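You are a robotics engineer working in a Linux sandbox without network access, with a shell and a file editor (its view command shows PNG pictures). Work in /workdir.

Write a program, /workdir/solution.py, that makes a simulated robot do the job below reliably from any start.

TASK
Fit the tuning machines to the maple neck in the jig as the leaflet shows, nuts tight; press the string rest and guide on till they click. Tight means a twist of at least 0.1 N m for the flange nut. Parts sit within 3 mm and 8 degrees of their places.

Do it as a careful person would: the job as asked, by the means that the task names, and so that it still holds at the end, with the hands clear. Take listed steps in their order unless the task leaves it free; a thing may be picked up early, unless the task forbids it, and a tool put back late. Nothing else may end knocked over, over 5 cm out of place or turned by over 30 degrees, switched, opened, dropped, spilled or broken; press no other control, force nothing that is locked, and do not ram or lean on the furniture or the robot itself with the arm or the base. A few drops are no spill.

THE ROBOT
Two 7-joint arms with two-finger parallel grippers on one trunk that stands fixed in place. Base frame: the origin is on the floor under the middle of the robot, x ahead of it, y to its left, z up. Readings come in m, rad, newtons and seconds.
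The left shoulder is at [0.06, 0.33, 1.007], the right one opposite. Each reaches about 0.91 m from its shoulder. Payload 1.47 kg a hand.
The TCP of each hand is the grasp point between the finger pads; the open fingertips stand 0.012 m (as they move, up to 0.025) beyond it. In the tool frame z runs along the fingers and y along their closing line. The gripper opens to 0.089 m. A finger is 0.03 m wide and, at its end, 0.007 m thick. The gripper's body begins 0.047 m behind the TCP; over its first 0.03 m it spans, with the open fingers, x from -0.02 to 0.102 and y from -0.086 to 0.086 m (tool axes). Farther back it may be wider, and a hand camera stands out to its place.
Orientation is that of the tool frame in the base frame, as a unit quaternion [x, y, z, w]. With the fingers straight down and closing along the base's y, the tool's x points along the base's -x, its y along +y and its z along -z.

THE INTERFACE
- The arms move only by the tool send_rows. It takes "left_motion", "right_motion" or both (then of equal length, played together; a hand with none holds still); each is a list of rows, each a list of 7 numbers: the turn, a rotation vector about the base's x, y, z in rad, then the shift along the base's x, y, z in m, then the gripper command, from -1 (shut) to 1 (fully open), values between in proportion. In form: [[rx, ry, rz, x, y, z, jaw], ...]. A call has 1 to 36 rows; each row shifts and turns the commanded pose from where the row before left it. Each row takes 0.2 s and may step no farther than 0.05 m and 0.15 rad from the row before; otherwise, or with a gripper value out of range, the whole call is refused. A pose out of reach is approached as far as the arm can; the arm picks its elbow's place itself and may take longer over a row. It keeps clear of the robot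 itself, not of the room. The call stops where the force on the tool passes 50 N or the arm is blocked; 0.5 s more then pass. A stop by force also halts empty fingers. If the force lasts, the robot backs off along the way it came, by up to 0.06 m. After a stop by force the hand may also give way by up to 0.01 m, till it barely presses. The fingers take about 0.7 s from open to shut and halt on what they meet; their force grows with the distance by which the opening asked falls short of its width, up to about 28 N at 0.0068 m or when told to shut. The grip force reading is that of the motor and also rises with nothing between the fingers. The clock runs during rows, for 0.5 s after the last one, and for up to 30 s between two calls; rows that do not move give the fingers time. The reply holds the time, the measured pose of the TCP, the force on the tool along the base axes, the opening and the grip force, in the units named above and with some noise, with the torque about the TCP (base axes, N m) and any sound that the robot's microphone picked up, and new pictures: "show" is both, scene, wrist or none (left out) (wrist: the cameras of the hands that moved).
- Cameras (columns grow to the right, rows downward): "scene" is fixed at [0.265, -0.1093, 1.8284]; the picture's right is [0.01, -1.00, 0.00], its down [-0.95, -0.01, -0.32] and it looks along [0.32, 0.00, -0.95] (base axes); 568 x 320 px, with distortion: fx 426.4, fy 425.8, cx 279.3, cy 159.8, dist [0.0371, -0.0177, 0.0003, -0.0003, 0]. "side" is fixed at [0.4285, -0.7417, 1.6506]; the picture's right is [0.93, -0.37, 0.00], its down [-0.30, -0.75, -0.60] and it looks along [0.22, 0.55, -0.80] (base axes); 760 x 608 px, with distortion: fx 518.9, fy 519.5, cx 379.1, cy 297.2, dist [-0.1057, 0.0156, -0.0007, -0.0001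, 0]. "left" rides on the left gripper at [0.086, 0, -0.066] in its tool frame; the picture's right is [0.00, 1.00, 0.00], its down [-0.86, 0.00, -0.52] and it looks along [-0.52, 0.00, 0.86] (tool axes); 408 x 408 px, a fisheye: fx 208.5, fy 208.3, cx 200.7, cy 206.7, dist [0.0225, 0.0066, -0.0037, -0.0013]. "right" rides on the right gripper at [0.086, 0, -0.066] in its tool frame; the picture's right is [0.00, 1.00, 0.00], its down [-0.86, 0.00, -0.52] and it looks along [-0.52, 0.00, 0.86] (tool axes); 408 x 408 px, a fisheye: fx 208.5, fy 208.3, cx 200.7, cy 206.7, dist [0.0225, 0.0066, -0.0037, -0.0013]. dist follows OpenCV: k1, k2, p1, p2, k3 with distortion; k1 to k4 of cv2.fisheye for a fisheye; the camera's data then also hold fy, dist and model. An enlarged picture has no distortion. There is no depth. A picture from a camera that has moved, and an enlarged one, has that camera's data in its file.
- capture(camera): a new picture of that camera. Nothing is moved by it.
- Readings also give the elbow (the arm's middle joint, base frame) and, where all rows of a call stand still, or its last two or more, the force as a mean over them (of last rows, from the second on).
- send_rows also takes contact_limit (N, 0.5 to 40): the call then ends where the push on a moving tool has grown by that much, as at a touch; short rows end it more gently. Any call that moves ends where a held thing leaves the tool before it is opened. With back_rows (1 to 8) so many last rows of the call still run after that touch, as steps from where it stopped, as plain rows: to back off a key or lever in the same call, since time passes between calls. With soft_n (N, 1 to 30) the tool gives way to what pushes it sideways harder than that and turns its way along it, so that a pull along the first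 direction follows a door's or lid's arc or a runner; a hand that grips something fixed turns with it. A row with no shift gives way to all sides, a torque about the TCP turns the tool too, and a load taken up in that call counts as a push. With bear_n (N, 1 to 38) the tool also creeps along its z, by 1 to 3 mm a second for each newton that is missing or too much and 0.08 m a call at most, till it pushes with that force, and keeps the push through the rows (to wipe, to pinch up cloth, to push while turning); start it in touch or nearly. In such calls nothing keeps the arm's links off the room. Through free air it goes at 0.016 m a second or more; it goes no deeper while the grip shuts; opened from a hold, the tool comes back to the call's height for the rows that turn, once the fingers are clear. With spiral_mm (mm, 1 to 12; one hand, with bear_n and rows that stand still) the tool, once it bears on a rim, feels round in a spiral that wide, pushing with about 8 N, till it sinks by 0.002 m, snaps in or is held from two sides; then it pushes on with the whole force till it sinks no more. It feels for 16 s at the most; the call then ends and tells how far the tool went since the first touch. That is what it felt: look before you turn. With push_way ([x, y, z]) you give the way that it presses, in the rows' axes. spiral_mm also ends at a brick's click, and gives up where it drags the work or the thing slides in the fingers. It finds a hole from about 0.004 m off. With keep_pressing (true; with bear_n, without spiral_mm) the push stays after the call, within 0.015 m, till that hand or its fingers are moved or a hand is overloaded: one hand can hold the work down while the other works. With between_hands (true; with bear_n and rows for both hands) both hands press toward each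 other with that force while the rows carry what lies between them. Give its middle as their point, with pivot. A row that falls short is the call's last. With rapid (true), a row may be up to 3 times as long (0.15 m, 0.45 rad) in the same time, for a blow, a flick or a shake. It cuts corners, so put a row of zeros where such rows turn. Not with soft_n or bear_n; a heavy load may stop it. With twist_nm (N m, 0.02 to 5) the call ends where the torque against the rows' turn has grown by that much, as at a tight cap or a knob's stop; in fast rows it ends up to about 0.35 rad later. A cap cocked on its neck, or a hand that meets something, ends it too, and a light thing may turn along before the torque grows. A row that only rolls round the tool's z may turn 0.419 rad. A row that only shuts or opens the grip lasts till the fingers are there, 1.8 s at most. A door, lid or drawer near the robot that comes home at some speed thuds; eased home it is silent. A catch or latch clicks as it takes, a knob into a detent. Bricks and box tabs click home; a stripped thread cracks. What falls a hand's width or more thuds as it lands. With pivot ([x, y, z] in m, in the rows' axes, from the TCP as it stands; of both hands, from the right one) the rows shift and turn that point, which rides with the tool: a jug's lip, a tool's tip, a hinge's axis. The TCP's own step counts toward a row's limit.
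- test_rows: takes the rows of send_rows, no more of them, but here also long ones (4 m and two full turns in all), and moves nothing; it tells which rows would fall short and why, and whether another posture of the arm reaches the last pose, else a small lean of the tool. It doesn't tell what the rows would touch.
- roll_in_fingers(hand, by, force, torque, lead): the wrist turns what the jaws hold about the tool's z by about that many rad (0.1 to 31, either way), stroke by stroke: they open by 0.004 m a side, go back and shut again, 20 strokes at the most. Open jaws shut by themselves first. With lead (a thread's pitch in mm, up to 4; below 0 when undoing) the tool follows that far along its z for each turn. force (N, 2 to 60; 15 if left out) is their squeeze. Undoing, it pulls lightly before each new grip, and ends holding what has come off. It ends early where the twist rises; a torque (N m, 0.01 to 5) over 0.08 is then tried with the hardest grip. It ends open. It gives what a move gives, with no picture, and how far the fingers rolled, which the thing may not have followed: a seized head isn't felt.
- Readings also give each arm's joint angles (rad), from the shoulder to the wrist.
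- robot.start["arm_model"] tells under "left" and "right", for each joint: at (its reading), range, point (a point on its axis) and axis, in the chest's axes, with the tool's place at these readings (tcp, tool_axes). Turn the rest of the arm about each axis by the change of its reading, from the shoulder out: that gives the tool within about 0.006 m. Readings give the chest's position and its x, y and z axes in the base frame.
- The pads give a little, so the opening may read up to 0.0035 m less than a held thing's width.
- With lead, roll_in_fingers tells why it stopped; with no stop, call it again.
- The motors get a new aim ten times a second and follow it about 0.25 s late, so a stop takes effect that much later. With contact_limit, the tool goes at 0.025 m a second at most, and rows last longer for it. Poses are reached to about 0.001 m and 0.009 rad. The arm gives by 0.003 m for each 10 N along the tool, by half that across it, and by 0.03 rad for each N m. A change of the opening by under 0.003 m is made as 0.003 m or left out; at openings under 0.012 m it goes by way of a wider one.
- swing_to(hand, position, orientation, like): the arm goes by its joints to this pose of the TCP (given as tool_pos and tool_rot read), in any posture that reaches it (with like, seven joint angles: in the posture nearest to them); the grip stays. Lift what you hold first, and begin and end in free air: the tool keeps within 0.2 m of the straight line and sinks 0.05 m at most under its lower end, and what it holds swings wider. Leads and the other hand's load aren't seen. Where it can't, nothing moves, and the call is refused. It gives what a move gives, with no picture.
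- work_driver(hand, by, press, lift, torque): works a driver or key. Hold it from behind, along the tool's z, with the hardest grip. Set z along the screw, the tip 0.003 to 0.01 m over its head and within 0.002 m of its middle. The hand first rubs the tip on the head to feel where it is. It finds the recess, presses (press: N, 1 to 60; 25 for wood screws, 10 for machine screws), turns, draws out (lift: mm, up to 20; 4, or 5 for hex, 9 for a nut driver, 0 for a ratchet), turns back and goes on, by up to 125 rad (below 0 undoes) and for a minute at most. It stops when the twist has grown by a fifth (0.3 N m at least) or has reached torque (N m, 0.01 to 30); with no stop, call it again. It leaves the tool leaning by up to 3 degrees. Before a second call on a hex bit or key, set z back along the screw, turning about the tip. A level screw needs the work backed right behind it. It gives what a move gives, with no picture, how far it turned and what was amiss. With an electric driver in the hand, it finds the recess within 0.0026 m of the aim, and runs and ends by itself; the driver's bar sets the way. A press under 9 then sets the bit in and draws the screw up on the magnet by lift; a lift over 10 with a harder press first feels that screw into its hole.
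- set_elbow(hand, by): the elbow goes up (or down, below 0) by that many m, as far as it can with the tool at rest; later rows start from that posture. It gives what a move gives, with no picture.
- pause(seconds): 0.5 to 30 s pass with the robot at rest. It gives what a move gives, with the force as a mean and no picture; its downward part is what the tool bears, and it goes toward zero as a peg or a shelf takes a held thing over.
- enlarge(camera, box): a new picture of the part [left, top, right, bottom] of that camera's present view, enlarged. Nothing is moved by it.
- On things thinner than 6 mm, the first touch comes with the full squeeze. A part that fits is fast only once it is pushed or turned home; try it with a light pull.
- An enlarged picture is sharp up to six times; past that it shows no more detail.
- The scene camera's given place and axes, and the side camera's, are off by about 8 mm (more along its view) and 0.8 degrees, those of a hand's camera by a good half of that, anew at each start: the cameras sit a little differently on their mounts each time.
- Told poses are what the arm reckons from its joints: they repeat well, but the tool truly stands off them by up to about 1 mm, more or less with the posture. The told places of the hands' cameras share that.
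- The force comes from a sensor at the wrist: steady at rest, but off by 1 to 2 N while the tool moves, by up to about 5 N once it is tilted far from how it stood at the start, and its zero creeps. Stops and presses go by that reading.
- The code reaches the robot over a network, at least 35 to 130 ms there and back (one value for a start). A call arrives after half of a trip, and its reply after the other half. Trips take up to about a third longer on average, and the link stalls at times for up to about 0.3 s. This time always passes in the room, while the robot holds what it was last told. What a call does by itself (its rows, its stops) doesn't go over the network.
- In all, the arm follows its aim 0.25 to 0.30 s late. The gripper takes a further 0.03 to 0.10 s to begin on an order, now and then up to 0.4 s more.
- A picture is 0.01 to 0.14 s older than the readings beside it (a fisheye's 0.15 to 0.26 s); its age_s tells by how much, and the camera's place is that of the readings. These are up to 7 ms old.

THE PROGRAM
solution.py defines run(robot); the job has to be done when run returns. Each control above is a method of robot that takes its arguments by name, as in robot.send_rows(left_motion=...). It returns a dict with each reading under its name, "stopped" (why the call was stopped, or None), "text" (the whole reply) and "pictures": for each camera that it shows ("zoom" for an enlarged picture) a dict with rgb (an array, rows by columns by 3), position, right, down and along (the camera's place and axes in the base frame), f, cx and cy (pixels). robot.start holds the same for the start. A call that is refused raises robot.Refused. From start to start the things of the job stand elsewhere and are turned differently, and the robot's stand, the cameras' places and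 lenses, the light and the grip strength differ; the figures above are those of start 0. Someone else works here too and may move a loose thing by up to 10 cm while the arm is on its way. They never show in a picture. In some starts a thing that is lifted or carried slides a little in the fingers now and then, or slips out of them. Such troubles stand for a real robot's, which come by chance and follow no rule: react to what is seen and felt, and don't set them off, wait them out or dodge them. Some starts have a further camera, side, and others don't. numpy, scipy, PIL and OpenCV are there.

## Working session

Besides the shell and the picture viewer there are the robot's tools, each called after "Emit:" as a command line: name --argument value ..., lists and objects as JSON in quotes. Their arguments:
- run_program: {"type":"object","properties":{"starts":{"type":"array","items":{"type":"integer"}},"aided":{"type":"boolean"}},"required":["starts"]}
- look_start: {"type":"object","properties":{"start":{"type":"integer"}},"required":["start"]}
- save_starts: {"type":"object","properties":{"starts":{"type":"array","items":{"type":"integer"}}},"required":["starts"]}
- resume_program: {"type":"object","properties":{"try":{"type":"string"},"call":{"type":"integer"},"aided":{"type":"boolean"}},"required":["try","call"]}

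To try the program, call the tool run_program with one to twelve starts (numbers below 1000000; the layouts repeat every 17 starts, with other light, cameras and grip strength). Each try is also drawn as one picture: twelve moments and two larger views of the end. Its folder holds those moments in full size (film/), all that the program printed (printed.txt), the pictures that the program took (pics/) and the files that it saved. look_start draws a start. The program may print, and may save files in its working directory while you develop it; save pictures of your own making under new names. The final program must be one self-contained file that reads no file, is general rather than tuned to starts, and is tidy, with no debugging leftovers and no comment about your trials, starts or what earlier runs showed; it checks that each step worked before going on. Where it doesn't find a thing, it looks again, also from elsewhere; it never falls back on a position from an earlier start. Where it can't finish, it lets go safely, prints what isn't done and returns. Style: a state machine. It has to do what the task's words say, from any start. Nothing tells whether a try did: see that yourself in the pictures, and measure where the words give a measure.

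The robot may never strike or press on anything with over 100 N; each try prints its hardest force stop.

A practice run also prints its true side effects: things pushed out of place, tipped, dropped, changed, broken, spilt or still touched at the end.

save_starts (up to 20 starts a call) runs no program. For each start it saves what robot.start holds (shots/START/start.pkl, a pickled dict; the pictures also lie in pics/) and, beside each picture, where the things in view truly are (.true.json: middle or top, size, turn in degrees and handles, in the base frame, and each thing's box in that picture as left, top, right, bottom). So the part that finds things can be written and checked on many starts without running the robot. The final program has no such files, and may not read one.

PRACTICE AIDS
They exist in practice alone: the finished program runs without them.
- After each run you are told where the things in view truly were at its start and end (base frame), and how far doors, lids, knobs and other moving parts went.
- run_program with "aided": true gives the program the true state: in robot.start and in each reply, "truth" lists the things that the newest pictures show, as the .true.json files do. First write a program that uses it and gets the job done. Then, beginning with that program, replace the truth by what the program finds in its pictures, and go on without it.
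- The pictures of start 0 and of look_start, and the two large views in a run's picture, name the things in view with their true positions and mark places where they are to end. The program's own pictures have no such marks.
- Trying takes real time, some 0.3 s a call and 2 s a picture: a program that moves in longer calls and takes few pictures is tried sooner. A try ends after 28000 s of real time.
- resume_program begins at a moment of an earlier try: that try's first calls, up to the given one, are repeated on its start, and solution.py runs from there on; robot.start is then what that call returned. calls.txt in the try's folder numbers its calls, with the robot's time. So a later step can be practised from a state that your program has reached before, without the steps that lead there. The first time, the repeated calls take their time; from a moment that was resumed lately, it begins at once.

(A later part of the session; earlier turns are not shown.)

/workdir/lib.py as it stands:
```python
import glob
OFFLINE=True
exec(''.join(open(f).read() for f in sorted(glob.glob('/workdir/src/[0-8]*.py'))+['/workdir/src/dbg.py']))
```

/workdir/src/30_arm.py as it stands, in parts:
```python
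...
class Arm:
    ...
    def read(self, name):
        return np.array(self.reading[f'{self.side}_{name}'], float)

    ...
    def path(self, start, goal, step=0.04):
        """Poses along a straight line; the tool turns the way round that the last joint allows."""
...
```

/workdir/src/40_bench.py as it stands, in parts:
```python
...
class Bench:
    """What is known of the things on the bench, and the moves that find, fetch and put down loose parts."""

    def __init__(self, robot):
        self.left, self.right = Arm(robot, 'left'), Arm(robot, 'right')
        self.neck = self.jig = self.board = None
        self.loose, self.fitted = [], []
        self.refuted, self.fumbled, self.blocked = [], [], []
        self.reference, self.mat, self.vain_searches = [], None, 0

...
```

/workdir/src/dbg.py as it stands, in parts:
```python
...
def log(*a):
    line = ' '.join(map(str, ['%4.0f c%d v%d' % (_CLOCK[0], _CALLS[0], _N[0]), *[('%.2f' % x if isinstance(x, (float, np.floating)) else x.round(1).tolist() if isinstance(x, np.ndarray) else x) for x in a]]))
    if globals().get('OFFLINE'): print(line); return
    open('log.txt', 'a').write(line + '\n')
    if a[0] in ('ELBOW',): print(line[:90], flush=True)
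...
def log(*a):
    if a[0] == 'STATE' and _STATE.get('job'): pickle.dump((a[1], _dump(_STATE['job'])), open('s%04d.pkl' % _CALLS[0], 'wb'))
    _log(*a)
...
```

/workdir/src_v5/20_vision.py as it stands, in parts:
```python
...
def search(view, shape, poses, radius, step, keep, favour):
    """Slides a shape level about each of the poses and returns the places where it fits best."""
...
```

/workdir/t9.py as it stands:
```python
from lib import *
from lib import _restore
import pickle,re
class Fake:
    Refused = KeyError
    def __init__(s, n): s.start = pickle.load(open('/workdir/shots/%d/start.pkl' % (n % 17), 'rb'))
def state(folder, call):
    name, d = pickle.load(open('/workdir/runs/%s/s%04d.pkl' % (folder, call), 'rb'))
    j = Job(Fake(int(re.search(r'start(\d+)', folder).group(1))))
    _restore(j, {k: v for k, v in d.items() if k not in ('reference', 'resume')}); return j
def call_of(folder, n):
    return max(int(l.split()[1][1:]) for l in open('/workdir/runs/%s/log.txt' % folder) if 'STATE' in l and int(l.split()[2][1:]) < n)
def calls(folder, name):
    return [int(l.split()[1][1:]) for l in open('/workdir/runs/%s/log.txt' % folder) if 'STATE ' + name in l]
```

Emit:
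run_program --starts '[136,142,145,147,149,151,137,148,152,140,143,138]' --aided true

```text
start 136: the program ran to its end; ended at 1990 s after 1067 calls; force stops 0; side effects: none; picture: runs/043_start136/film.png
truly, at the start (base frame, m): tuning machine middle [0.752, 0.276, 0.781], turned -84.0 degrees; tuning machine middle [0.752, 0.205, 0.781], turned -98.0 degrees; tuning machine middle [0.752, 0.139, 0.781], turned -87.0 degrees; tuning machine middle [0.669, 0.271, 0.781], turned -165.0 degrees; tuning machine middle [0.682, 0.189, 0.781], turned -81.0 degrees; tuning machine middle [0.666, 0.127, 0.781], turned 145.0 degrees; maple neck middle [0.587, -0.273, 0.784], turned -90.0 degrees; flange nut middle [0.613, 0.29, 0.763], turned -90.0 degrees; flange nut middle [0.613, 0.244, 0.763], turned -73.0 degrees; flange nut middle [0.613, 0.198, 0.763], turned -56.0 degrees; flange nut middle [0.567, 0.27, 0.763], turned -39.0 degrees; flange nut middle [0.554, 0.227, 0.763], turned 79.0 degrees; flange nut middle [0.587, 0.153, 0.763], turned -38.0 degrees; bone string rest middle [0.531, 0.172, 0.762], turned 152.0 degrees; string guide middle [0.596, 0.111, 0.765], turned -173.0 degrees; neck kit board middle [0.665, -0.14, 0.76], turned -90.0 degrees
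truly, at the end (base frame, m): tuning machine middle [0.76, 0.0, 0.796], turned -90.0 degrees; tuning machine middle [0.759, -0.081, 0.796], turned -92.0 degrees; tuning machine middle [0.76, -0.04, 0.796], turned -90.0 degrees; tuning machine middle [0.681, -0.041, 0.796], turned 90.0 degrees; tuning machine middle [0.682, 0.0, 0.796], turned 90.0 degrees; tuning machine middle [0.682, -0.08, 0.796], turned 90.0 degrees; maple neck middle [0.72, -0.273, 0.799], turned -90.0 degrees; flange nut middle [0.697, 0.0, 0.81], turned -151.0 degrees; flange nut middle [0.745, 0.0, 0.81], turned -91.0 degrees; flange nut middle [0.697, -0.08, 0.81], turned -30.0 degrees; flange nut middle [0.745, -0.04, 0.81], turned -45.0 degrees; flange nut middle [0.744, -0.08, 0.804], turned 60.0 degrees; flange nut middle [0.696, -0.041, 0.81], turned -60.0 degrees; bone string rest middle [0.72, -0.139, 0.812], turned 91.0 degrees; string guide middle [0.72, -0.107, 0.806], turned -54.0 degrees
set_nut: dropped the nut
set_nut: dropped the nut
pass_rest: dropped the string rest
set_guide: dropped the string guide
take_guide: the string guide is not where it seemed to be
take_guide: the string guide is not where it seemed to be
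1904 c1026 v222 ELBOW [0.3159, 0.4811, 1.0241]
1908 c1027 v222 ELBOW [0.3169, 0.481, 1.012]
1909 c1028 v222 ELBOW [0.3169, 0.481, 1.012]
1911 c1029 v222 ELBOW [0.3119, 0.4822, 1.053]
Done

start 142: the program ran to its end; ended at 1972 s after 981 calls; force stops 0; side effects: none; picture: runs/043_start142/film.png
truly, at the start (base frame, m): tuning machine middle [0.735, 0.366, 0.781], turned -35.0 degrees; tuning machine middle [0.704, 0.304, 0.781], turned -48.0 degrees; tuning machine middle [0.732, 0.253, 0.781], turned -88.0 degrees; tuning machine middle [0.632, 0.354, 0.781], turned -94.0 degrees; tuning machine middle [0.622, 0.281, 0.781], turned 30.0 degrees; tuning machine middle [0.734, 0.182, 0.781], turned -80.0 degrees; maple neck middle [0.537, -0.173, 0.784], turned -90.0 degrees; flange nut middle [0.473, 0.282, 0.759], turned 43.0 degrees; flange nut middle [0.563, 0.344, 0.763], turned -73.0 degrees; flange nut middle [0.569, 0.26, 0.763], turned -30.0 degrees; flange nut middle [0.517, 0.37, 0.763], turned -39.0 degrees; flange nut middle [0.517, 0.324, 0.763], turned -22.0 degrees; flange nut middle [0.517, 0.242, 0.763], turned -35.0 degrees; bone string rest middle [0.54, 0.188, 0.765], turned -90.0 degrees; string guide middle [0.653, 0.219, 0.765], turned 74.0 degrees; neck kit board middle [0.615, -0.04, 0.76], turned -90.0 degrees
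truly, at the end (base frame, m): tuning machine middle [0.631, 0.1, 0.796], turned 90.0 degrees; tuning machine middle [0.708, 0.019, 0.796], turned -92.0 degrees; tuning machine middle [0.709, 0.06, 0.796], turned -90.0 degrees; tuning machine middle [0.709, 0.1, 0.796], turned -90.0 degrees; tuning machine middle [0.631, 0.019, 0.796], turned 90.0 degrees; tuning machine middle [0.631, 0.06, 0.796], turned 90.0 degrees; maple neck middle [0.67, -0.173, 0.799], turned -90.0 degrees; flange nut middle [0.646, 0.06, 0.81], turned 0.0 degrees; flange nut middle [0.694, 0.06, 0.81], turned -120.0 degrees; flange nut middle [0.693, 0.02, 0.804], turned -111.0 degrees; flange nut middle [0.646, 0.1, 0.81], turned 15.0 degrees; flange nut middle [0.694, 0.1, 0.81], turned -45.0 degrees; flange nut middle [0.646, 0.02, 0.81], turned -60.0 degrees; bone string rest middle [0.67, -0.038, 0.812], turned -89.0 degrees; string guide middle [0.67, -0.007, 0.806], turned 1.0 degrees; neck jig middle [0.67, -0.17, 0.776], turned -90.0 degrees
set_nut: dropped the nut
set_nut: dropped the nut
adjust_rest: dropped the string rest
Done

start 145: the program ran to its end; ended at 1858 s after 910 calls; force stops 0; side effects: none; picture: runs/043_start145/film.png
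truly, at the start (base frame, m): tuning machine middle [0.689, 0.322, 0.781], turned -8.0 degrees; tuning machine middle [0.725, 0.255, 0.781], turned -56.0 degrees; tuning machine middle [0.702, 0.189, 0.781], turned -87.0 degrees; tuning machine middle [0.632, 0.304, 0.781], turned -94.0 degrees; tuning machine middle [0.626, 0.242, 0.781], turned 10.0 degrees; tuning machine middle [0.758, 0.136, 0.781], turned -76.0 degrees; maple neck middle [0.537, -0.223, 0.784], turned -90.0 degrees; flange nut middle [0.474, 0.298, 0.759], turned -86.0 degrees; flange nut middle [0.551, 0.322, 0.763], turned -101.0 degrees; flange nut middle [0.563, 0.248, 0.763], turned -56.0 degrees; flange nut middle [0.587, 0.199, 0.763], turned 62.0 degrees; flange nut middle [0.517, 0.274, 0.763], turned -22.0 degrees; flange nut middle [0.5, 0.195, 0.763], turned 28.0 degrees; bone string rest middle [0.54, 0.138, 0.765], turned -90.0 degrees; string guide middle [0.632, 0.116, 0.765], turned -63.0 degrees; neck kit board middle [0.615, -0.09, 0.76], turned -90.0 degrees
truly, at the end (base frame, m): tuning machine middle [0.71, 0.05, 0.796], turned -90.0 degrees; tuning machine middle [0.71, 0.01, 0.796], turned -90.0 degrees; tuning machine middle [0.709, -0.03, 0.796], turned -92.0 degrees; tuning machine middle [0.632, 0.01, 0.796], turned 90.0 degrees; tuning machine middle [0.632, -0.03, 0.796], turned 90.0 degrees; tuning machine middle [0.632, 0.05, 0.796], turned 90.0 degrees; maple neck middle [0.671, -0.223, 0.799], turned -90.0 degrees; flange nut middle [0.647, 0.01, 0.81], turned -120.0 degrees; flange nut middle [0.647, 0.05, 0.81], turned 150.0 degrees; flange nut middle [0.695, 0.05, 0.81], turned -60.0 degrees; flange nut middle [0.695, 0.01, 0.81], turned 90.0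 degrees; flange nut middle [0.647, -0.03, 0.81], turned -59.0 degrees; flange nut middle [0.694, -0.03, 0.804], turned 139.0 degrees; bone string rest middle [0.671, -0.088, 0.812], turned -90.0 degrees; string guide middle [0.671, -0.057, 0.806], turned -60.0 degrees; neck jig middle [0.67, -0.22, 0.776], turned -90.0 degrees
set_nut: dropped the nut
set_nut: dropped the nut
take_nut: something is in the way of the left hand
take_nut: something is in the way of the left hand
take_nut: something is in the way of the left hand
take_nut: something is in the way of the left hand
set_guide: dropped the string guide
1770 c869 v243 ELBOW [0.2731, 0.4799, 1.1511]
1774 c870 v243 ELBOW [0.2812, 0.4871, 1.1301]
1775 c871 v243 ELBOW [0.2812, 0.486, 1.132]
1777 c872 v243 ELBOW [0.2581, 0.4779, 1.1721]
1778 c873 v243 ELBOW [0.2411, 0.4609, 1.2041]
take_guide: the left arm was stopped on its way
Done

start 147: the program ran to its end; ended at 2113 s after 1067 calls; force stops 1, the hardest at 50 N; side effects: none; picture: runs/043_start147/film.png
truly, at the start (base frame, m): tuning machine middle [0.652, 0.326, 0.781], turned -84.0 degrees; tuning machine middle [0.665, 0.271, 0.781], turned -171.0 degrees; tuning machine middle [0.652, 0.19, 0.781], turned -87.0 degrees; tuning machine middle [0.596, 0.328, 0.781], turned 1.0 degrees; tuning machine middle [0.553, 0.299, 0.781], turned -12.0 degrees; tuning machine middle [0.582, 0.167, 0.781], turned -96.0 degrees; maple neck middle [0.487, -0.223, 0.784], turned -90.0 degrees; flange nut middle [0.71, 0.337, 0.754], turned 169.0 degrees; flange nut middle [0.599, 0.258, 0.763], turned 171.0 degrees; flange nut middle [0.513, 0.248, 0.763], turned -56.0 degrees; flange nut middle [0.467, 0.32, 0.763], turned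 -39.0 degrees; flange nut middle [0.467, 0.274, 0.763], turned -22.0 degrees; flange nut middle [0.498, 0.212, 0.763], turned 175.0 degrees; bone string rest middle [0.453, 0.146, 0.762], turned 1.0 degrees; string guide middle [0.65, 0.128, 0.765], turned -120.0 degrees; parcel middle [0.742, 0.47, 0.785], turned -90.0 degrees
truly, at the end (base frame, m): tuning machine middle [0.659, 0.05, 0.796], turned -91.0 degrees; tuning machine middle [0.581, -0.03, 0.796], turned 90.0 degrees; tuning machine middle [0.659, -0.03, 0.796], turned -93.0 degrees; tuning machine middle [0.581, 0.05, 0.796], turned 90.0 degrees; tuning machine middle [0.581, 0.01, 0.796], turned 90.0 degrees; tuning machine middle [0.659, 0.011, 0.796], turned -90.0 degrees; maple neck middle [0.62, -0.223, 0.799], turned -90.0 degrees; flange nut middle [0.596, 0.05, 0.81], turned 90.0 degrees; flange nut middle [0.644, 0.011, 0.81], turned 121.0 degrees; flange nut middle [0.596, -0.03, 0.81], turned -60.0 degrees; flange nut middle [0.644, 0.05, 0.81], turned -59.0 degrees; flange nut middle [0.596, 0.01, 0.81], turned 119.0 degrees; flange nut middle [0.644, -0.03, 0.804], turned 163.0 degrees; bone string rest middle [0.519, -0.165, 0.762], turned 172.0 degrees; string guide middle [0.65, 0.128, 0.765], turned -120.0 degrees; neck kit board middle [0.565, -0.09, 0.76], turned -90.0 degrees
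take_tuner: something is in the way of the left hand
set_nut: dropped the nut
take_nut: something is in the way of the left hand
take_rest: the string rest cannot be got at
adjust_rest: dropped the string rest
take_rest: the string rest is not between the fingers
take_rest: the string rest is not where it seemed to be
take_rest: the string rest is not between the fingers
take_rest: the string rest is not where it seemed to be
ended at take_rest 2113

start 149: the program ran to its end; ended at 2148 s after 1078 calls; force stops 1, the hardest at 50 N; side effects: none; picture: runs/043_start149/film.png
truly, at the start (base frame, m): tuning machine middle [0.62, 0.269, 0.781], turned 119.0 degrees; tuning machine middle [0.602, 0.205, 0.781], turned -98.0 degrees; tuning machine middle [0.598, 0.155, 0.781], turned 69.0 degrees; tuning machine middle [0.541, 0.266, 0.781], turned 171.0 degrees; tuning machine middle [0.468, 0.156, 0.781], turned 82.0 degrees; tuning machine middle [0.532, 0.117, 0.781], turned -96.0 degrees; maple neck middle [0.437, -0.273, 0.784], turned -90.0 degrees; flange nut middle [0.37, 0.269, 0.754], turned 151.0 degrees; flange nut middle [0.478, 0.275, 0.763], turned -61.0 degrees; flange nut middle [0.48, 0.218, 0.763], turned 86.0 degrees; flange nut middle [0.518, 0.179, 0.763], turned -28.0 degrees; flange nut middle [0.417, 0.224, 0.763], turned -22.0 degrees; flange nut middle [0.421, 0.273, 0.763], turned -118.0 degrees; bone string rest middle [0.531, 0.076, 0.762], turned 52.0 degrees; string guide middle [0.486, 0.096, 0.765], turned 132.0 degrees; neck kit board middle [0.515, -0.14, 0.76], turned -90.0 degrees
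truly, at the end (base frame, m): tuning machine middle [0.531, 0.0, 0.796], turned 90.0 degrees; tuning machine middle [0.609, -0.081, 0.796], turned -93.0 degrees; tuning machine middle [0.531, -0.04, 0.796], turned 90.0 degrees; tuning machine middle [0.531, -0.08, 0.796], turned 90.0 degrees; tuning machine middle [0.609, 0.0, 0.796], turned -90.0 degrees; tuning machine middle [0.609, -0.04, 0.796], turned -90.0 degrees; maple neck middle [0.57, -0.273, 0.799], turned -90.0 degrees; flange nut middle [0.546, 0.0, 0.81], turned 150.0 degrees; flange nut middle [0.536, 0.103, 0.767], turned 101.0 degrees; flange nut middle [0.594, -0.08, 0.804], turned 26.0 degrees; flange nut middle [0.594, -0.04, 0.81], turned -61.0 degrees; flange nut middle [0.546, -0.04, 0.81], turned -60.0 degrees; flange nut middle [0.594, 0.0, 0.81], turned -89.0 degrees; bone string rest middle [0.57, -0.138, 0.812], turned 90.0 degrees; string guide middle [0.554, -0.104, 0.806], turned 81.0 degrees; neck kit board middle [0.515, -0.14, 0.76], turned -90.0 degrees
take_tuner: something is in the way of the left hand
set_nut: dropped the nut
set_nut: dropped the nut
set_guide: dropped the string guide
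1542 c753 v191 ELBOW [0.2741, 0.5031, 1.1209]
take_guide: the left arm was stopped on its way
1544 c754 v191 ELBOW [0.2579, 0.4979, 1.1522]
1546 c755 v191 ELBOW [0.241, 0.493, 1.1769]
take_guide: the string guide is not where it seemed to be
take_guide: the fingers hold something heavier than the string guide
take_guide: the fingers hold something heavier than the string guide
ended at take_guide 2148

start 151: the program ran to its end; ended at 2118 s after 1004 calls; force stops 0; side effects: neck bone is still touched; picture: runs/043_start151/film.png
truly, at the start (base frame, m): tuning machine middle [0.702, 0.327, 0.781], turned -84.0 degrees; tuning machine middle [0.702, 0.255, 0.781], turned -98.0 degrees; tuning machine middle [0.702, 0.19, 0.781], turned -87.0 degrees; tuning machine middle [0.632, 0.304, 0.781], turned -94.0 degrees; tuning machine middle [0.632, 0.239, 0.781], turned -81.0 degrees; tuning machine middle [0.648, 0.144, 0.781], turned -83.0 degrees; maple neck middle [0.537, -0.223, 0.784], turned -90.0 degrees; flange nut middle [0.494, 0.38, 0.754], turned -47.0 degrees; flange nut middle [0.573, 0.19, 0.763], turned 51.0 degrees; flange nut middle [0.568, 0.279, 0.763], turned -42.0 degrees; flange nut middle [0.502, 0.216, 0.763], turned 55.0 degrees; flange nut middle [0.517, 0.274, 0.763], turned -22.0 degrees; flange nut middle [0.571, 0.243, 0.763], turned 179.0 degrees; bone string rest middle [0.729, 0.128, 0.762], turned -93.0 degrees; string guide middle [0.554, 0.11, 0.765], turned -1.0 degrees; parcel middle [0.792, 0.47, 0.785], turned -90.0 degrees
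truly, at the end (base frame, m): tuning machine middle [0.631, 0.01, 0.796], turned 90.0 degrees; tuning machine middle [0.709, -0.031, 0.796], turned -91.0 degrees; tuning machine middle [0.709, 0.01, 0.796], turned -90.0 degrees; tuning machine middle [0.631, -0.031, 0.796], turned 90.0 degrees; tuning machine middle [0.709, 0.05, 0.796], turned -90.0 degrees; tuning machine middle [0.631, 0.05, 0.796], turned 90.0 degrees; maple neck middle [0.671, -0.223, 0.799], turned -90.0 degrees; flange nut middle [0.646, 0.01, 0.81], turned -60.0 degrees; flange nut middle [0.646, 0.05, 0.81], turned 0.0 degrees; flange nut middle [0.646, -0.031, 0.81], turned 0.0 degrees; flange nut middle [0.694, 0.01, 0.81], turned 90.0 degrees; flange nut middle [0.694, 0.05, 0.81], turned -60.0 degrees; flange nut middle [0.694, -0.03, 0.804], turned -165.0 degrees; bone string rest middle [0.655, 0.156, 0.766], turned -109.0 degrees; string guide middle [0.554, 0.11, 0.765], turned -1.0 degrees; pencil middle [0.84, 0.149, 0.753], turned -90.0 degrees
seat_tuner: the tuner does not go into its nest
set_nut: dropped the nut
take_nut: the nut cannot be got at
set_nut: dropped the nut
take_nut: the nut cannot be got at
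take_nut: the nut cannot be got at
take_nut: the nut cannot be got at
take_nut: the nut cannot be got at
take_nut: the nut cannot be got at
take_nut: the nut cannot be got at
take_nut: the nut cannot be got at
take_nut: the nut cannot be got at
1814 c838 v291 ELBOW [0.271, 0.5371, 1.0391]
1817 c839 v291 ELBOW [0.2731, 0.5369, 1.0231]
1819 c840 v291 ELBOW [0.2731, 0.5369, 1.0231]
1821 c841 v291 ELBOW [0.2659, 0.5369, 1.0661]
1822 c842 v291 ELBOW [0.2482, 0.456, 1.2012]
take_nut: the left arm was stopped on its way
pass_rest: dropped the string rest
ended at pass_rest 2118

start 137: the program ran to its end; ended at 2133 s after 1003 calls; force stops 0; side effects: neck guide is still touched; picture: runs/043_start137/film.png
truly, at the start (base frame, m): tuning machine middle [0.412, 0.19, 0.781], turned -19.0 degrees; tuning machine middle [0.561, 0.222, 0.781], turned 150.0 degrees; tuning machine middle [0.564, 0.291, 0.781], turned -6.0 degrees; tuning machine middle [0.482, 0.254, 0.781], turned -94.0 degrees; tuning machine middle [0.479, 0.215, 0.781], turned 87.0 degrees; tuning machine middle [0.488, 0.092, 0.781], turned 27.0 degrees; maple neck middle [0.387, -0.273, 0.784], turned -90.0 degrees; flange nut middle [0.514, 0.328, 0.758], turned 52.0 degrees; flange nut middle [0.5, 0.157, 0.763], turned -139.0 degrees; flange nut middle [0.42, 0.14, 0.763], turned 13.0 degrees; flange nut middle [0.4, 0.283, 0.763], turned 82.0 degrees; flange nut middle [0.351, 0.245, 0.763], turned -124.0 degrees; flange nut middle [0.343, 0.181, 0.763], turned 176.0 degrees; bone string rest middle [0.333, 0.129, 0.762], turned 174.0 degrees; string guide middle [0.387, 0.132, 0.765], turned -90.0 degrees; neck kit board middle [0.465, -0.14, 0.76], turned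 -90.0 degrees
truly, at the end (base frame, m): tuning machine middle [0.556, -0.08, 0.796], turned -92.0 degrees; tuning machine middle [0.478, -0.04, 0.796], turned 90.0 degrees; tuning machine middle [0.556, 0.0, 0.796], turned -90.0 degrees; tuning machine middle [0.556, -0.04, 0.796], turned -91.0 degrees; tuning machine middle [0.479, -0.08, 0.796], turned 90.0 degrees; tuning machine middle [0.478, -0.001, 0.796], turned 90.0 degrees; maple neck middle [0.519, -0.273, 0.799], turned -90.0 degrees; flange nut middle [0.493, -0.001, 0.81], turned 60.0 degrees; flange nut middle [0.541, 0.0, 0.81], turned -60.0 degrees; flange nut middle [0.541, -0.08, 0.804], turned -27.0 degrees; flange nut middle [0.494, -0.08, 0.81], turned 150.0 degrees; flange nut middle [0.541, -0.04, 0.81], turned -77.0 degrees; flange nut middle [0.493, -0.04, 0.81], turned 165.0 degrees; bone string rest middle [0.518, -0.138, 0.812], turned 90.0 degrees; string guide middle [0.405, 0.086, 0.769], turned 71.0 degrees; neck kit board middle [0.465, -0.14, 0.76], turned -90.0 degrees
set_nut: dropped the nut
set_nut: dropped the nut
adjust_rest: dropped the string rest
take_rest: the string rest is not where it seemed to be
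set_guide: dropped the string guide
take_guide: the left arm was stopped on its way
take_guide: the string guide is not where it seemed to be
ended at set_guide 2133

start 148: the program ran to its end; ended at 1923 s after 914 calls; force stops 0; side effects: none; picture: runs/043_start148/film.png
truly, at the start (base frame, m): tuning machine middle [0.602, 0.327, 0.781], turned -84.0 degrees; tuning machine middle [0.602, 0.255, 0.781], turned -98.0 degrees; tuning machine middle [0.618, 0.202, 0.781], turned -132.0 degrees; tuning machine middle [0.532, 0.304, 0.781], turned -94.0 degrees; tuning machine middle [0.532, 0.239, 0.781], turned -81.0 degrees; tuning machine middle [0.395, 0.133, 0.781], turned 79.0 degrees; maple neck middle [0.437, -0.223, 0.784], turned -90.0 degrees; flange nut middle [0.371, 0.273, 0.758], turned 45.0 degrees; flange nut middle [0.476, 0.204, 0.763], turned -102.0 degrees; flange nut middle [0.459, 0.299, 0.763], turned -149.0 degrees; flange nut middle [0.417, 0.32, 0.763], turned -39.0 degrees; flange nut middle [0.417, 0.274, 0.763], turned -22.0 degrees; flange nut middle [0.438, 0.211, 0.763], turned 90.0 degrees; bone string rest middle [0.53, 0.118, 0.762], turned 70.0 degrees; string guide middle [0.554, 0.162, 0.765], turned -64.0 degrees; neck kit board middle [0.515, -0.09, 0.76], turned -90.0 degrees
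truly, at the end (base frame, m): tuning machine middle [0.531, 0.05, 0.796], turned 90.0 degrees; tuning machine middle [0.609, -0.03, 0.796], turned -92.0 degrees; tuning machine middle [0.531, -0.029, 0.796], turned 90.0 degrees; tuning machine middle [0.609, 0.05, 0.796], turned -90.0 degrees; tuning machine middle [0.609, 0.01, 0.796], turned -90.0 degrees; tuning machine middle [0.531, 0.01, 0.796], turned 90.0 degrees; maple neck middle [0.57, -0.223, 0.799], turned -90.0 degrees; flange nut middle [0.546, 0.05, 0.81], turned -1.0 degrees; flange nut middle [0.594, 0.05, 0.81], turned -149.0 degrees; flange nut middle [0.546, -0.029, 0.81], turned -180.0 degrees; flange nut middle [0.594, -0.03, 0.804], turned -71.0 degrees; flange nut middle [0.594, 0.01, 0.81], turned -57.0 degrees; flange nut middle [0.546, 0.01, 0.81], turned 179.0 degrees; bone string rest middle [0.57, -0.088, 0.812], turned 90.0 degrees; string guide middle [0.57, -0.057, 0.806], turned -167.0 degrees; neck jig middle [0.57, -0.22, 0.776], turned -90.0 degrees
set_nut: dropped the nut
set_nut: dropped the nut
pass_rest: dropped the string rest
set_guide: dropped the string guide
take_guide: the string guide is not where it seemed to be
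Done

start 152: the program ran to its end; ended at 2175 s after 1017 calls; force stops 0; side effects: neck nut3 is still touched; picture: runs/043_start152/film.png
truly, at the start (base frame, m): tuning machine middle [0.665, 0.385, 0.781], turned 13.0 degrees; tuning machine middle [0.65, 0.333, 0.781], turned -93.0 degrees; tuning machine middle [0.652, 0.24, 0.781], turned -87.0 degrees; tuning machine middle [0.582, 0.354, 0.781], turned -94.0 degrees; tuning machine middle [0.582, 0.289, 0.781], turned -81.0 degrees; tuning machine middle [0.582, 0.217, 0.781], turned -96.0 degrees; maple neck middle [0.487, -0.173, 0.784], turned -90.0 degrees; flange nut middle [0.477, 0.416, 0.763], turned 103.0 degrees; flange nut middle [0.513, 0.344, 0.763], turned -73.0 degrees; flange nut middle [0.471, 0.313, 0.763], turned 84.0 degrees; flange nut middle [0.521, 0.26, 0.763], turned 33.0 degrees; flange nut middle [0.518, 0.384, 0.763], turned 161.0 degrees; flange nut middle [0.467, 0.278, 0.763], turned -5.0 degrees; bone string rest middle [0.49, 0.188, 0.765], turned -90.0 degrees; string guide middle [0.551, 0.168, 0.765], turned 154.0 degrees; neck kit board middle [0.565, -0.04, 0.76], turned -90.0 degrees
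truly, at the end (base frame, m): tuning machine middle [0.581, 0.06, 0.796], turned 90.0 degrees; tuning machine middle [0.659, 0.06, 0.796], turned -90.0 degrees; tuning machine middle [0.66, 0.019, 0.796], turned -90.0 degrees; tuning machine middle [0.66, 0.099, 0.796], turned -90.0 degrees; tuning machine middle [0.582, 0.02, 0.796], turned 90.0 degrees; tuning machine middle [0.582, 0.1, 0.796], turned 90.0 degrees; maple neck middle [0.62, -0.173, 0.799], turned -90.0 degrees; flange nut middle [0.596, 0.06, 0.81], turned 30.0 degrees; flange nut middle [0.645, 0.099, 0.81], turned -44.0 degrees; flange nut middle [0.644, 0.06, 0.81], turned 60.0 degrees; flange nut middle [0.567, 0.171, 0.767], turned 21.0 degrees; flange nut middle [0.645, 0.019, 0.81], turned 90.0 degrees; flange nut middle [0.597, 0.02, 0.81], turned -30.0 degrees; bone string rest middle [0.49, 0.188, 0.765], turned -90.0 degrees; string guide middle [0.551, 0.168, 0.765], turned 154.0 degrees; neck kit board middle [0.565, -0.04, 0.76], turned -90.0 degrees
seat_tuner: the left arm was stopped on its way
set_nut: dropped the nut
set_nut: dropped the nut
take_nut: something is in the way of the left hand
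take_nut: something is in the way of the left hand
take_nut: something is in the way of the left hand
take_nut: something is in the way of the left hand
ended at set_nut 2175

start 140: the program ran to its end; ended at 2145 s after 1037 calls; force stops 0; side effects: none; picture: runs/043_start140/film.png
truly, at the start (base frame, m): tuning machine middle [0.552, 0.326, 0.781], turned -84.0 degrees; tuning machine middle [0.552, 0.255, 0.781], turned -98.0 degrees; tuning machine middle [0.567, 0.192, 0.781], turned 122.0 degrees; tuning machine middle [0.486, 0.314, 0.781], turned 115.0 degrees; tuning machine middle [0.482, 0.239, 0.781], turned -81.0 degrees; tuning machine middle [0.448, 0.179, 0.781], turned 31.0 degrees; maple neck middle [0.387, -0.223, 0.784], turned -90.0 degrees; flange nut middle [0.331, 0.35, 0.763], turned 151.0 degrees; flange nut middle [0.413, 0.294, 0.763], turned -73.0 degrees; flange nut middle [0.413, 0.248, 0.763], turned -56.0 degrees; flange nut middle [0.357, 0.314, 0.763], turned 54.0 degrees; flange nut middle [0.367, 0.274, 0.763], turned -22.0 degrees; flange nut middle [0.367, 0.228, 0.763], turned -5.0 degrees; bone string rest middle [0.352, 0.125, 0.762], turned 9.0 degrees; string guide middle [0.505, 0.184, 0.765], turned 20.0 degrees; neck kit board middle [0.465, -0.09, 0.76], turned -90.0 degrees
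truly, at the end (base frame, m): tuning machine middle [0.56, 0.05, 0.796], turned -90.0 degrees; tuning machine middle [0.559, -0.031, 0.796], turned -91.0 degrees; tuning machine middle [0.482, 0.049, 0.796], turned 90.0 degrees; tuning machine middle [0.482, -0.03, 0.796], turned 90.0 degrees; tuning machine middle [0.559, 0.01, 0.796], turned -91.0 degrees; tuning machine middle [0.481, 0.01, 0.796], turned 90.0 degrees; maple neck middle [0.52, -0.223, 0.799], turned -90.0 degrees; flange nut middle [0.497, 0.049, 0.81], turned 90.0 degrees; flange nut middle [0.528, 0.133, 0.763], turned -97.0 degrees; flange nut middle [0.544, -0.03, 0.804], turned -72.0 degrees; flange nut middle [0.544, 0.01, 0.81], turned 0.0 degrees; flange nut middle [0.497, -0.03, 0.81], turned -15.0 degrees; flange nut middle [0.545, 0.05, 0.81], turned -30.0 degrees; bone string rest middle [0.52, -0.088, 0.812], turned 91.0 degrees; string guide middle [0.515, -0.001, 0.806], turned -43.0 degrees; pencil middle [0.69, 0.125, 0.753], turned -90.0 degrees
seat_tuner: the tuner has slipped out of the fingers
set_nut: dropped the nut
set_nut: dropped the nut
 897 c415 v117 ELBOW [0.0879, 0.45, 1.278]
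pass_rest: dropped the string rest
set_guide: dropped the string guide
take_guide: the string guide has slipped out of the fingers
2077 c1002 v271 ELBOW [0.2248, 0.562, 1.0951]
2080 c1003 v271 ELBOW [0.229, 0.565, 1.077]
2082 c1004 v271 ELBOW [0.23, 0.5639, 1.0768]
2084 c1005 v271 ELBOW [0.21, 0.558, 1.1251]
ended at take_guide 2145

start 143: the program ran to its end; ended at 1612 s after 789 calls; force stops 1, the hardest at 50 N; side effects: neck nut2 is still touched; picture: runs/043_start143/film.png
truly, at the start (base frame, m): tuning machine middle [0.652, 0.276, 0.781], turned -84.0 degrees; tuning machine middle [0.675, 0.231, 0.781], turned -110.0 degrees; tuning machine middle [0.652, 0.14, 0.781], turned -87.0 degrees; tuning machine middle [0.585, 0.255, 0.781], turned 173.0 degrees; tuning machine middle [0.61, 0.19, 0.781], turned 103.0 degrees; tuning machine middle [0.55, 0.079, 0.781], turned -68.0 degrees; maple neck middle [0.487, -0.273, 0.784], turned -90.0 degrees; flange nut middle [0.519, 0.311, 0.763], turned 86.0 degrees; flange nut middle [0.548, 0.209, 0.763], turned -176.0 degrees; flange nut middle [0.513, 0.198, 0.763], turned -56.0 degrees; flange nut middle [0.467, 0.27, 0.763], turned -39.0 degrees; flange nut middle [0.467, 0.224, 0.763], turned -22.0 degrees; flange nut middle [0.467, 0.178, 0.763], turned -5.0 degrees; bone string rest middle [0.694, 0.091, 0.762], turned 35.0 degrees; string guide middle [0.487, 0.11, 0.765], turned 111.0 degrees; neck kit board middle [0.565, -0.14, 0.76], turned -90.0 degrees
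truly, at the end (base frame, m): tuning machine middle [0.659, -0.041, 0.796], turned -90.0 degrees; tuning machine middle [0.658, 0.0, 0.796], turned -90.0 degrees; tuning machine middle [0.659, -0.08, 0.796], turned -90.0 degrees; tuning machine middle [0.581, -0.04, 0.796], turned 90.0 degrees; tuning machine middle [0.581, -0.08, 0.796], turned 90.0 degrees; tuning machine middle [0.58, 0.0, 0.796], turned 88.0 degrees; maple neck middle [0.62, -0.273, 0.799], turned -90.0 degrees; flange nut middle [0.519, 0.311, 0.763], turned 86.0 degrees; flange nut middle [0.644, -0.04, 0.81], turned -180.0 degrees; flange nut middle [0.604, 0.07, 0.842], turned 29.0 degrees; flange nut middle [0.644, -0.08, 0.81], turned -30.0 degrees; flange nut middle [0.596, -0.08, 0.81], turned -30.0 degrees; flange nut middle [0.467, 0.178, 0.763], turned -5.0 degrees; bone string rest middle [0.694, 0.091, 0.762], turned 33.0 degrees; string guide middle [0.487, 0.11, 0.765], turned 111.0 degrees; pencil middle [0.79, 0.075, 0.753], turned -90.0 degrees
 1.124]
recover: the left arm was stopped on its way
1325 c653 v167 ELBOW [0.2721, 0.5019, 1.1261]
recover: the left arm was stopped on its way
1326 c654 v167 ELBOW [0.2721, 0.5019, 1.1261]
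1327 c655 v167 ELBOW [0.2719, 0.4981, 1.1302]
recover: the left arm was stopped on its way
1329 c656 v167 ELBOW [0.2582, 0.4962, 1.1549]
1330 c657 v167 ELBOW [0.2579, 0.495, 1.1549]
1332 c658 v167 ELBOW [0.2419, 0.4411, 1.2151]
recover: the left arm was stopped on its way
1333 c659 v167 ELBOW [0.2419, 0.442, 1.214]
1334 c660 v167 ELBOW [0.242, 0.4399, 1.215]
recover: the left arm was stopped on its way
1335 c661 v167 ELBOW [0.242, 0.4399, 1.215]
1336 c662 v167 ELBOW [0.2399, 0.4331, 1.22]
recover: the left arm was stopped on its way
1338 c663 v167 ELBOW [0.2399, 0.4331, 1.22]
1396 c689 v175 ELBOW [0.2921, 0.4979, 1.09]
take_nut: the left arm was stopped on its way
1398 c690 v175 ELBOW [0.282, 0.497, 1.114]
1400 c691 v175 ELBOW [0.2711, 0.4961, 1.1362]
1462 c717 v183 ELBOW [0.292, 0.4969, 1.0901]
take_nut: the left arm was stopped on its way
1464 c718 v183 ELBOW [0.2821, 0.4961, 1.1149]
1466 c719 v183 ELBOW [0.271, 0.4949, 1.1369]
1524 c745 v191 ELBOW [0.2892, 0.505, 1.0829]
take_nut: the left arm was stopped on its way
1525 c746 v191 ELBOW [0.2851, 0.504, 1.0951]
recover: the left arm was stopped on its way
1526 c747 v191 ELBOW [0.2828, 0.504, 1.1]
recover: the left arm was stopped on its way
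1527 c748 v191 ELBOW [0.276, 0.502, 1.1181]
recover: the left arm was stopped on its way
1529 c749 v191 ELBOW [0.2641, 0.5008, 1.1389]
1531 c750 v191 ELBOW [0.2641, 0.5008, 1.1389]
1532 c751 v191 ELBOW [0.2571, 0.4799, 1.1721]
recover: the left arm was stopped on its way
1533 c752 v191 ELBOW [0.2571, 0.4799, 1.1721]
1534 c753 v191 ELBOW [0.2468, 0.448, 1.2059]
recover: the left arm was stopped on its way
1536 c754 v191 ELBOW [0.2468, 0.448, 1.2059]
1536 c755 v191 ELBOW [0.2451, 0.439, 1.214]
recover: the left arm was stopped on its way
1538 c756 v191 ELBOW [0.245, 0.4388, 1.213]
1538 c757 v191 ELBOW [0.2439, 0.4351, 1.2162]
recover: the left arm was stopped on its way
1540 c758 v191 ELBOW [0.2439, 0.4351, 1.2162]
1609 c786 v199 ELBOW [0.2851, 0.5129, 1.0708]
take_nut: the left arm was stopped on its way
1610 c787 v199 ELBOW [0.2859, 0.5119, 1.076]
recover: the left arm was stopped on its way
1611 c788 v199 ELBOW [0.2821, 0.511, 1.0881]
1612 c789 v199 ELBOW [0.2721, 0.5091, 1.1142]
Not done: nut on its post (3), nut tight (6), string rest clicked in (1), string guide clicked on (1)

start 138: the program ran to its end; ended at 1833 s after 880 calls; force stops 0; side effects: none; picture: runs/043_start138/film.png
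truly, at the start (base frame, m): tuning machine middle [0.552, 0.376, 0.781], turned -84.0 degrees; tuning machine middle [0.553, 0.326, 0.781], turned 3.0 degrees; tuning machine middle [0.552, 0.24, 0.781], turned -87.0 degrees; tuning machine middle [0.478, 0.361, 0.781], turned 22.0 degrees; tuning machine middle [0.491, 0.257, 0.781], turned 23.0 degrees; tuning machine middle [0.508, 0.185, 0.781], turned 108.0 degrees; maple neck middle [0.387, -0.173, 0.784], turned -90.0 degrees; flange nut middle [0.363, 0.414, 0.763], turned -3.0 degrees; flange nut middle [0.413, 0.344, 0.763], turned -73.0 degrees; flange nut middle [0.413, 0.298, 0.763], turned -56.0 degrees; flange nut middle [0.367, 0.37, 0.763], turned -39.0 degrees; flange nut middle [0.367, 0.324, 0.763], turned -22.0 degrees; flange nut middle [0.348, 0.265, 0.763], turned -25.0 degrees; bone string rest middle [0.417, 0.225, 0.762], turned 36.0 degrees; string guide middle [0.555, 0.19, 0.765], turned 4.0 degrees; neck kit board middle [0.465, -0.04, 0.76], turned -90.0 degrees
truly, at the end (base frame, m): tuning machine middle [0.559, 0.059, 0.796], turned -91.0 degrees; tuning machine middle [0.481, 0.099, 0.796], turned 90.0 degrees; tuning machine middle [0.559, 0.019, 0.796], turned -92.0 degrees; tuning machine middle [0.481, 0.06, 0.796], turned 90.0 degrees; tuning machine middle [0.559, 0.099, 0.796], turned -90.0 degrees; tuning machine middle [0.481, 0.019, 0.796], turned 90.0 degrees; maple neck middle [0.52, -0.173, 0.799], turned -90.0 degrees; flange nut middle [0.496, 0.06, 0.81], turned -90.0 degrees; flange nut middle [0.544, 0.099, 0.81], turned -120.0 degrees; flange nut middle [0.496, 0.019, 0.81], turned -60.0 degrees; flange nut middle [0.544, 0.02, 0.804], turned -48.0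 degrees; flange nut middle [0.496, 0.1, 0.81], turned -60.0 degrees; flange nut middle [0.544, 0.06, 0.81], turned -61.0 degrees; bone string rest middle [0.521, -0.039, 0.812], turned 90.0 degrees; string guide middle [0.521, -0.007, 0.806], turned -45.0 degrees; neck leaflet middle [0.678, -0.265, 0.893], turned -90.0 degrees
seat_tuner: the tuner has slipped out of the fingers
set_nut: dropped the nut
set_nut: dropped the nut
adjust_rest: dropped the string rest
set_guide: dropped the string guide
take_guide: the fingers hold something heavier than the string guide
take_guide: the fingers hold something heavier than the string guide
take_guide: the string guide is not where it seemed to be
Done
```

```bash
cd /workdir; export OMP_NUM_THREADS=1 OPENBLAS_NUM_THREADS=1; cat > t29.py <<'E'
from t9 import *
import os
for f in sorted(glob.glob('runs/043_start*')):
    folder=os.path.basename(f); L=open(f+'/log.txt').read().split('\n')
    for i,l in enumerate(L):
        m=re.search(r'c(\d+) v(\d+) rescue hold <(\[.*?\]) yaw (\S+) tilt (\S+)> pitch (\S+) tilt (\S+)',l)
        if not m: continue
        nxt=L[i+1:i+8]; el=[x for x in nxt if 'ELBOW' in x]; pd=next((x for x in nxt if 'put down' in x),'')
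        tk=next(x for x in L[i::-1] if ' take ' in x)
        print(folder[9:],m.group(1),re.search(r'take (.*?) width (\S+) winding (\S+) lean (\S+)',tk).groups(),'pitch',m.group(6),'tilt',m.group(7),pd.split('put down')[-1].replace('string ',''),'ELBOW' if el else '')
E
python3 t29.py | cut -c1-200
```

```text
136 371 ('nut', '14.00', '22.09', '16.00') pitch 18 tilt 0.90  nut <[60.0, 225.0, 0.1] yaw 11.7 tilt 0.9> [0.1, 0.4, 0.2] 
136 419 ('nut', '16.00', '62.25', '30.00') pitch 28 tilt 0.23  nut <[80.0, 225.0, 0.0] yaw -24.4 tilt 0.2> [-0.3, 0.5, 0.8] 
136 1024 ('string guide', '12.40', '20.99', '30.00') pitch 68 tilt 118.38  guide <[60.0, 225.0, 10.4] yaw -105.8 tilt 118.2> [0.4, 0.7, 3.6] ELBOW
137 325 ('nut', '16.00', '-45.46', '0.00') pitch 0 tilt 0.24  nut <[80.0, 225.0, 0.1] yaw 56.7 tilt 0.9> [0.5, -0.7, 0.5] 
137 392 ('nut', '15.70', '-43.32', '0.00') pitch -2 tilt 0.89  nut <[20.0, 225.0, 0.1] yaw 14.3 tilt 0.9> [-0.5, 0.3, 0.4] 
137 699 ('string rest', '5.90', '51.96', '0.00') pitch 0 tilt 0.01  rest <[-40.0, 225.0, 0.1] yaw 146.1 tilt 1.0> [0.3, -0.9, -0.1] 
137 915 ('string guide', '10.80', '-32.69', '0.00') pitch 68 tilt 114.80  guide <[0.0, 225.0, 11.6] yaw 109.7 tilt 177.1> [-0.5, 0.3, -0.7] 
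137 960 ('string guide', '10.80', '-14.38', '0.00') pitch 68 tilt 113.60  guide <[-80.0, 225.0, 9.8] yaw -172.4 tilt 113.6> [-0.8, -0.0, 0.1] 
137 985 ('string guide', '12.40', '45.06', '0.00') pitch 68 tilt 16.93  guide <[-60.0, 225.0, 1.6] yaw -18.2 tilt 16.9> [0.5, 0.5, 0.3] 
138 631 ('string rest', '6.00', '38.78', '0.00') pitch 0 tilt 0.13  rest <[-40.0, 225.0, 0.1] yaw -21.5 tilt 1.2> [-0.4, -0.5, -0.2] 
138 843 ('string guide', '12.40', '-35.08', '0.00') pitch 2 tilt 0.22  guide <[60.0, 225.0, 0.1] yaw -10.4 tilt 1.1> [0.3, -0.4, 0.1] 
140 212 ('tuner', '8.80', '93.45', '0.00') pitch 68 tilt 22.43  tuner <[-20.0, 245.0, 3.9] yaw 6.0 tilt 22.4> [0.4, -0.3, -1.2] 
140 439 ('nut', '14.10', '45.80', '0.00') pitch 0 tilt 0.24  nut <[0.0, 225.0, 0.1] yaw -42.0 tilt 0.9> [0.5, 0.1, -0.2] 
140 760 ('string guide', '14.10', '3.63', '16.00') pitch -16 tilt 0.84  guide <[40.0, 225.0, 0.3] yaw 56.9 tilt 3.2> [0.1, -0.5, -4.2] 
140 813 ('string guide', '16.00', '-20.96', '0.00') pitch -8 tilt 0.10  guide <[20.0, 225.0, 0.4] yaw -56.9 tilt 4.5> [0.4, -0.2, -0.9] 
140 896 ('string guide', '14.10', '-22.54', '0.00') pitch -16 tilt 92.39  guide <[60.0, 225.0, 6.6] yaw 86.2 tilt 92.4> [-0.5, 0.4, 1.8] 
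140 933 ('string guide', '14.10', '-73.62', '0.00') pitch -8 tilt 0.88  guide <[60.0, 225.0, 0.5] yaw -153.1 tilt 5.2> [-0.1, 0.2, -0.6] 
140 970 ('string guide', '14.10', '-54.86', '0.00') pitch -16 tilt 0.09  
140 1001 ('string guide', '14.10', '16.14', '16.00') pitch 60 tilt 0.05  guide <[60.0, 225.0, 0.0] yaw 34.0 tilt 0.0> [-0.3, -0.6, 3.7] ELBOW
140 1033 ('string guide', '14.10', '-84.96', '0.00') pitch 8 tilt 0.84  guide <[60.0, 225.0, 0.2] yaw 112.7 tilt 2.5> [-0.1, -0.8, -1.3] 
142 337 ('nut', '15.60', '33.58', '0.00') pitch 0 tilt 0.35  nut <[60.0, 225.0, 0.1] yaw -43.0 tilt 0.5> [0.8, 1.2, 0.5] 
143 442 ('nut', '17.50', '82.10', '0.00') pitch 68 tilt 109.98  ELBOW
143 486 ('nut', '17.30', '62.39', '0.00') pitch 68 tilt 109.95  ELBOW
143 516 ('nut', '16.80', '-44.62', '0.00') pitch 68 tilt 109.16  ELBOW
143 573 ('nut', '17.30', '15.48', '0.00') pitch 68 tilt 108.37  ELBOW
143 614 ('nut', '16.80', '-36.21', '0.00') pitch 68 tilt 109.85  ELBOW
143 647 ('nut', '17.30', '-49.55', '0.00') pitch 68 tilt 109.10  ELBOW
143 688 ('nut', '17.30', '-37.17', '0.00') pitch 68 tilt 109.62  ELBOW
143 716 ('nut', '16.00', '-44.57', '0.00') pitch 68 tilt 108.72  ELBOW
143 744 ('nut', '17.30', '-50.90', '0.00') pitch 68 tilt 109.39  ELBOW
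143 785 ('nut', '16.80', '17.25', '0.00') pitch 68 tilt 110.86  ELBOW
145 333 ('nut', '16.00', '-61.02', '0.00') pitch 0 tilt 0.85  nut <[60.0, 225.0, 0.1] yaw 53.4 tilt 0.8> [-0.1, -0.2, -0.3] 
145 868 ('string guide', '12.20', '-57.52', '0.00') pitch 52 tilt 35.22  guide <[20.0, 225.0, 3.1] yaw 22.6 tilt 35.2> [0.3, 1.7, -0.3] ELBOW
147 437 ('nut', '17.60', '32.85', '0.00') pitch 14 tilt 88.41  nut <[-40.0, 225.0, 8.9] yaw 154.5 tilt 88.4> [0.1, -0.5, 1.4] 
147 476 ('nut', '17.20', '-5.29', '0.00') pitch 68 tilt 110.81  nut <[-20.0, 225.0, 9.6] yaw -171.0 tilt 110.8> [0.6, -0.1, 0.4] 
147 501 ('nut', '17.60', '30.91', '0.00') pitch 68 tilt 36.77  nut <[0.0, 225.0, 5.3] yaw 74.8 tilt 36.8> [-0.0, -0.9, 1.0] 
147 552 ('nut', '15.60', '-0.29', '0.00') pitch 0 tilt 0.00  nut <[100.0, 425.0, 0.1] yaw 168.6 tilt 0.7> [-0.2, 0.2, 2.1] 
148 343 ('nut', '17.30', '30.42', '0.00') pitch 68 tilt 108.97  nut <[0.0, 265.0, 10.1] yaw -54.7 tilt 109.0> [-0.0, 0.1, 1.7] 
148 485 ('nut', '16.10', '23.99', '0.00') pitch 68 tilt 34.76  nut <[0.0, 265.0, 5.0] yaw 136.3 tilt 34.8> [0.2, 0.7, 1.7] 
148 875 ('string guide', '12.00', '17.08', '0.00') pitch 2 tilt 0.71  guide <[60.0, 225.0, 0.1] yaw -14.2 tilt 0.8> [1.0, -0.2, 0.8] 
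149 719 ('string guide', '16.50', '12.30', '0.00') pitch 2 tilt 0.41  guide <[40.0, 225.0, 0.2] yaw 169.9 tilt 1.6> [0.5, 0.2, 0.4] 
149 752 ('string guide', '14.00', '-46.04', '0.00') pitch 68 tilt 89.89  ELBOW
149 787 ('string guide', '14.30', '-29.98', '0.00') pitch -8 tilt 5.87  guide <[20.0, 225.0, 0.6] yaw -59.2 tilt 5.9> [0.1, -0.4, 0.7] 
149 821 ('string guide', '14.00', '151.33', '0.00') pitch 68 tilt 70.86  guide <[0.0, 245.0, 5.2] yaw 126.3 tilt 70.9> [-1.0, 0.1, 4.4] 
149 853 ('string guide', '14.00', '79.15', '0.00') pitch -10 tilt 0.20  guide <[20.0, 245.0, 0.0] yaw -141.9 tilt 0.2> [0.1, -0.8, 0.9] 
149 885 ('string guide', '14.00', '-60.25', '0.00') pitch 16 tilt 0.95  guide <[20.0, 245.0, 0.1] yaw 47.2 tilt 0.9> [0.4, -0.5, 1.2] 
149 917 ('string guide', '14.00', '56.42', '0.00') pitch 18 tilt 0.16  guide <[20.0, 245.0, 0.0] yaw 75.2 tilt 0.2> [-0.3, -1.0, 2.1] 
149 949 ('string guide', '14.00', '126.84', '0.00') pitch 68 tilt 22.44  guide <[20.0, 245.0, 2.1] yaw 103.0 tilt 22.4> [-0.7, -0.8, 2.0] 
151 836 ('nut', '17.60', '116.74', '0.00') pitch 68 tilt 35.06  nut <[40.0, 225.0, 5.1] yaw 76.8 tilt 35.1> [0.2, -0.6, 0.7] ELBOW
152 354 ('tuner', '8.80', '-68.60', '0.00') pitch -16 tilt 1.28  tuner <[60.0, 245.0, 0.0] yaw 122.6 tilt 1.3> [0.6, -0.5, -0.8] 
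152 485 ('tuner', '8.80', '6.88', '0.00') pitch 0 tilt 0.04  tuner <[60.0, 245.0, 0.0] yaw 53.7 tilt 0.2> [0.5, -0.8, -0.5] 
152 717 ('nut', '15.90', '-23.10', '0.00') pitch 0 tilt 0.24  nut <[60.0, 225.0, 0.0] yaw 58.2 tilt 0.2> [0.0, -0.5, 0.5] 
```

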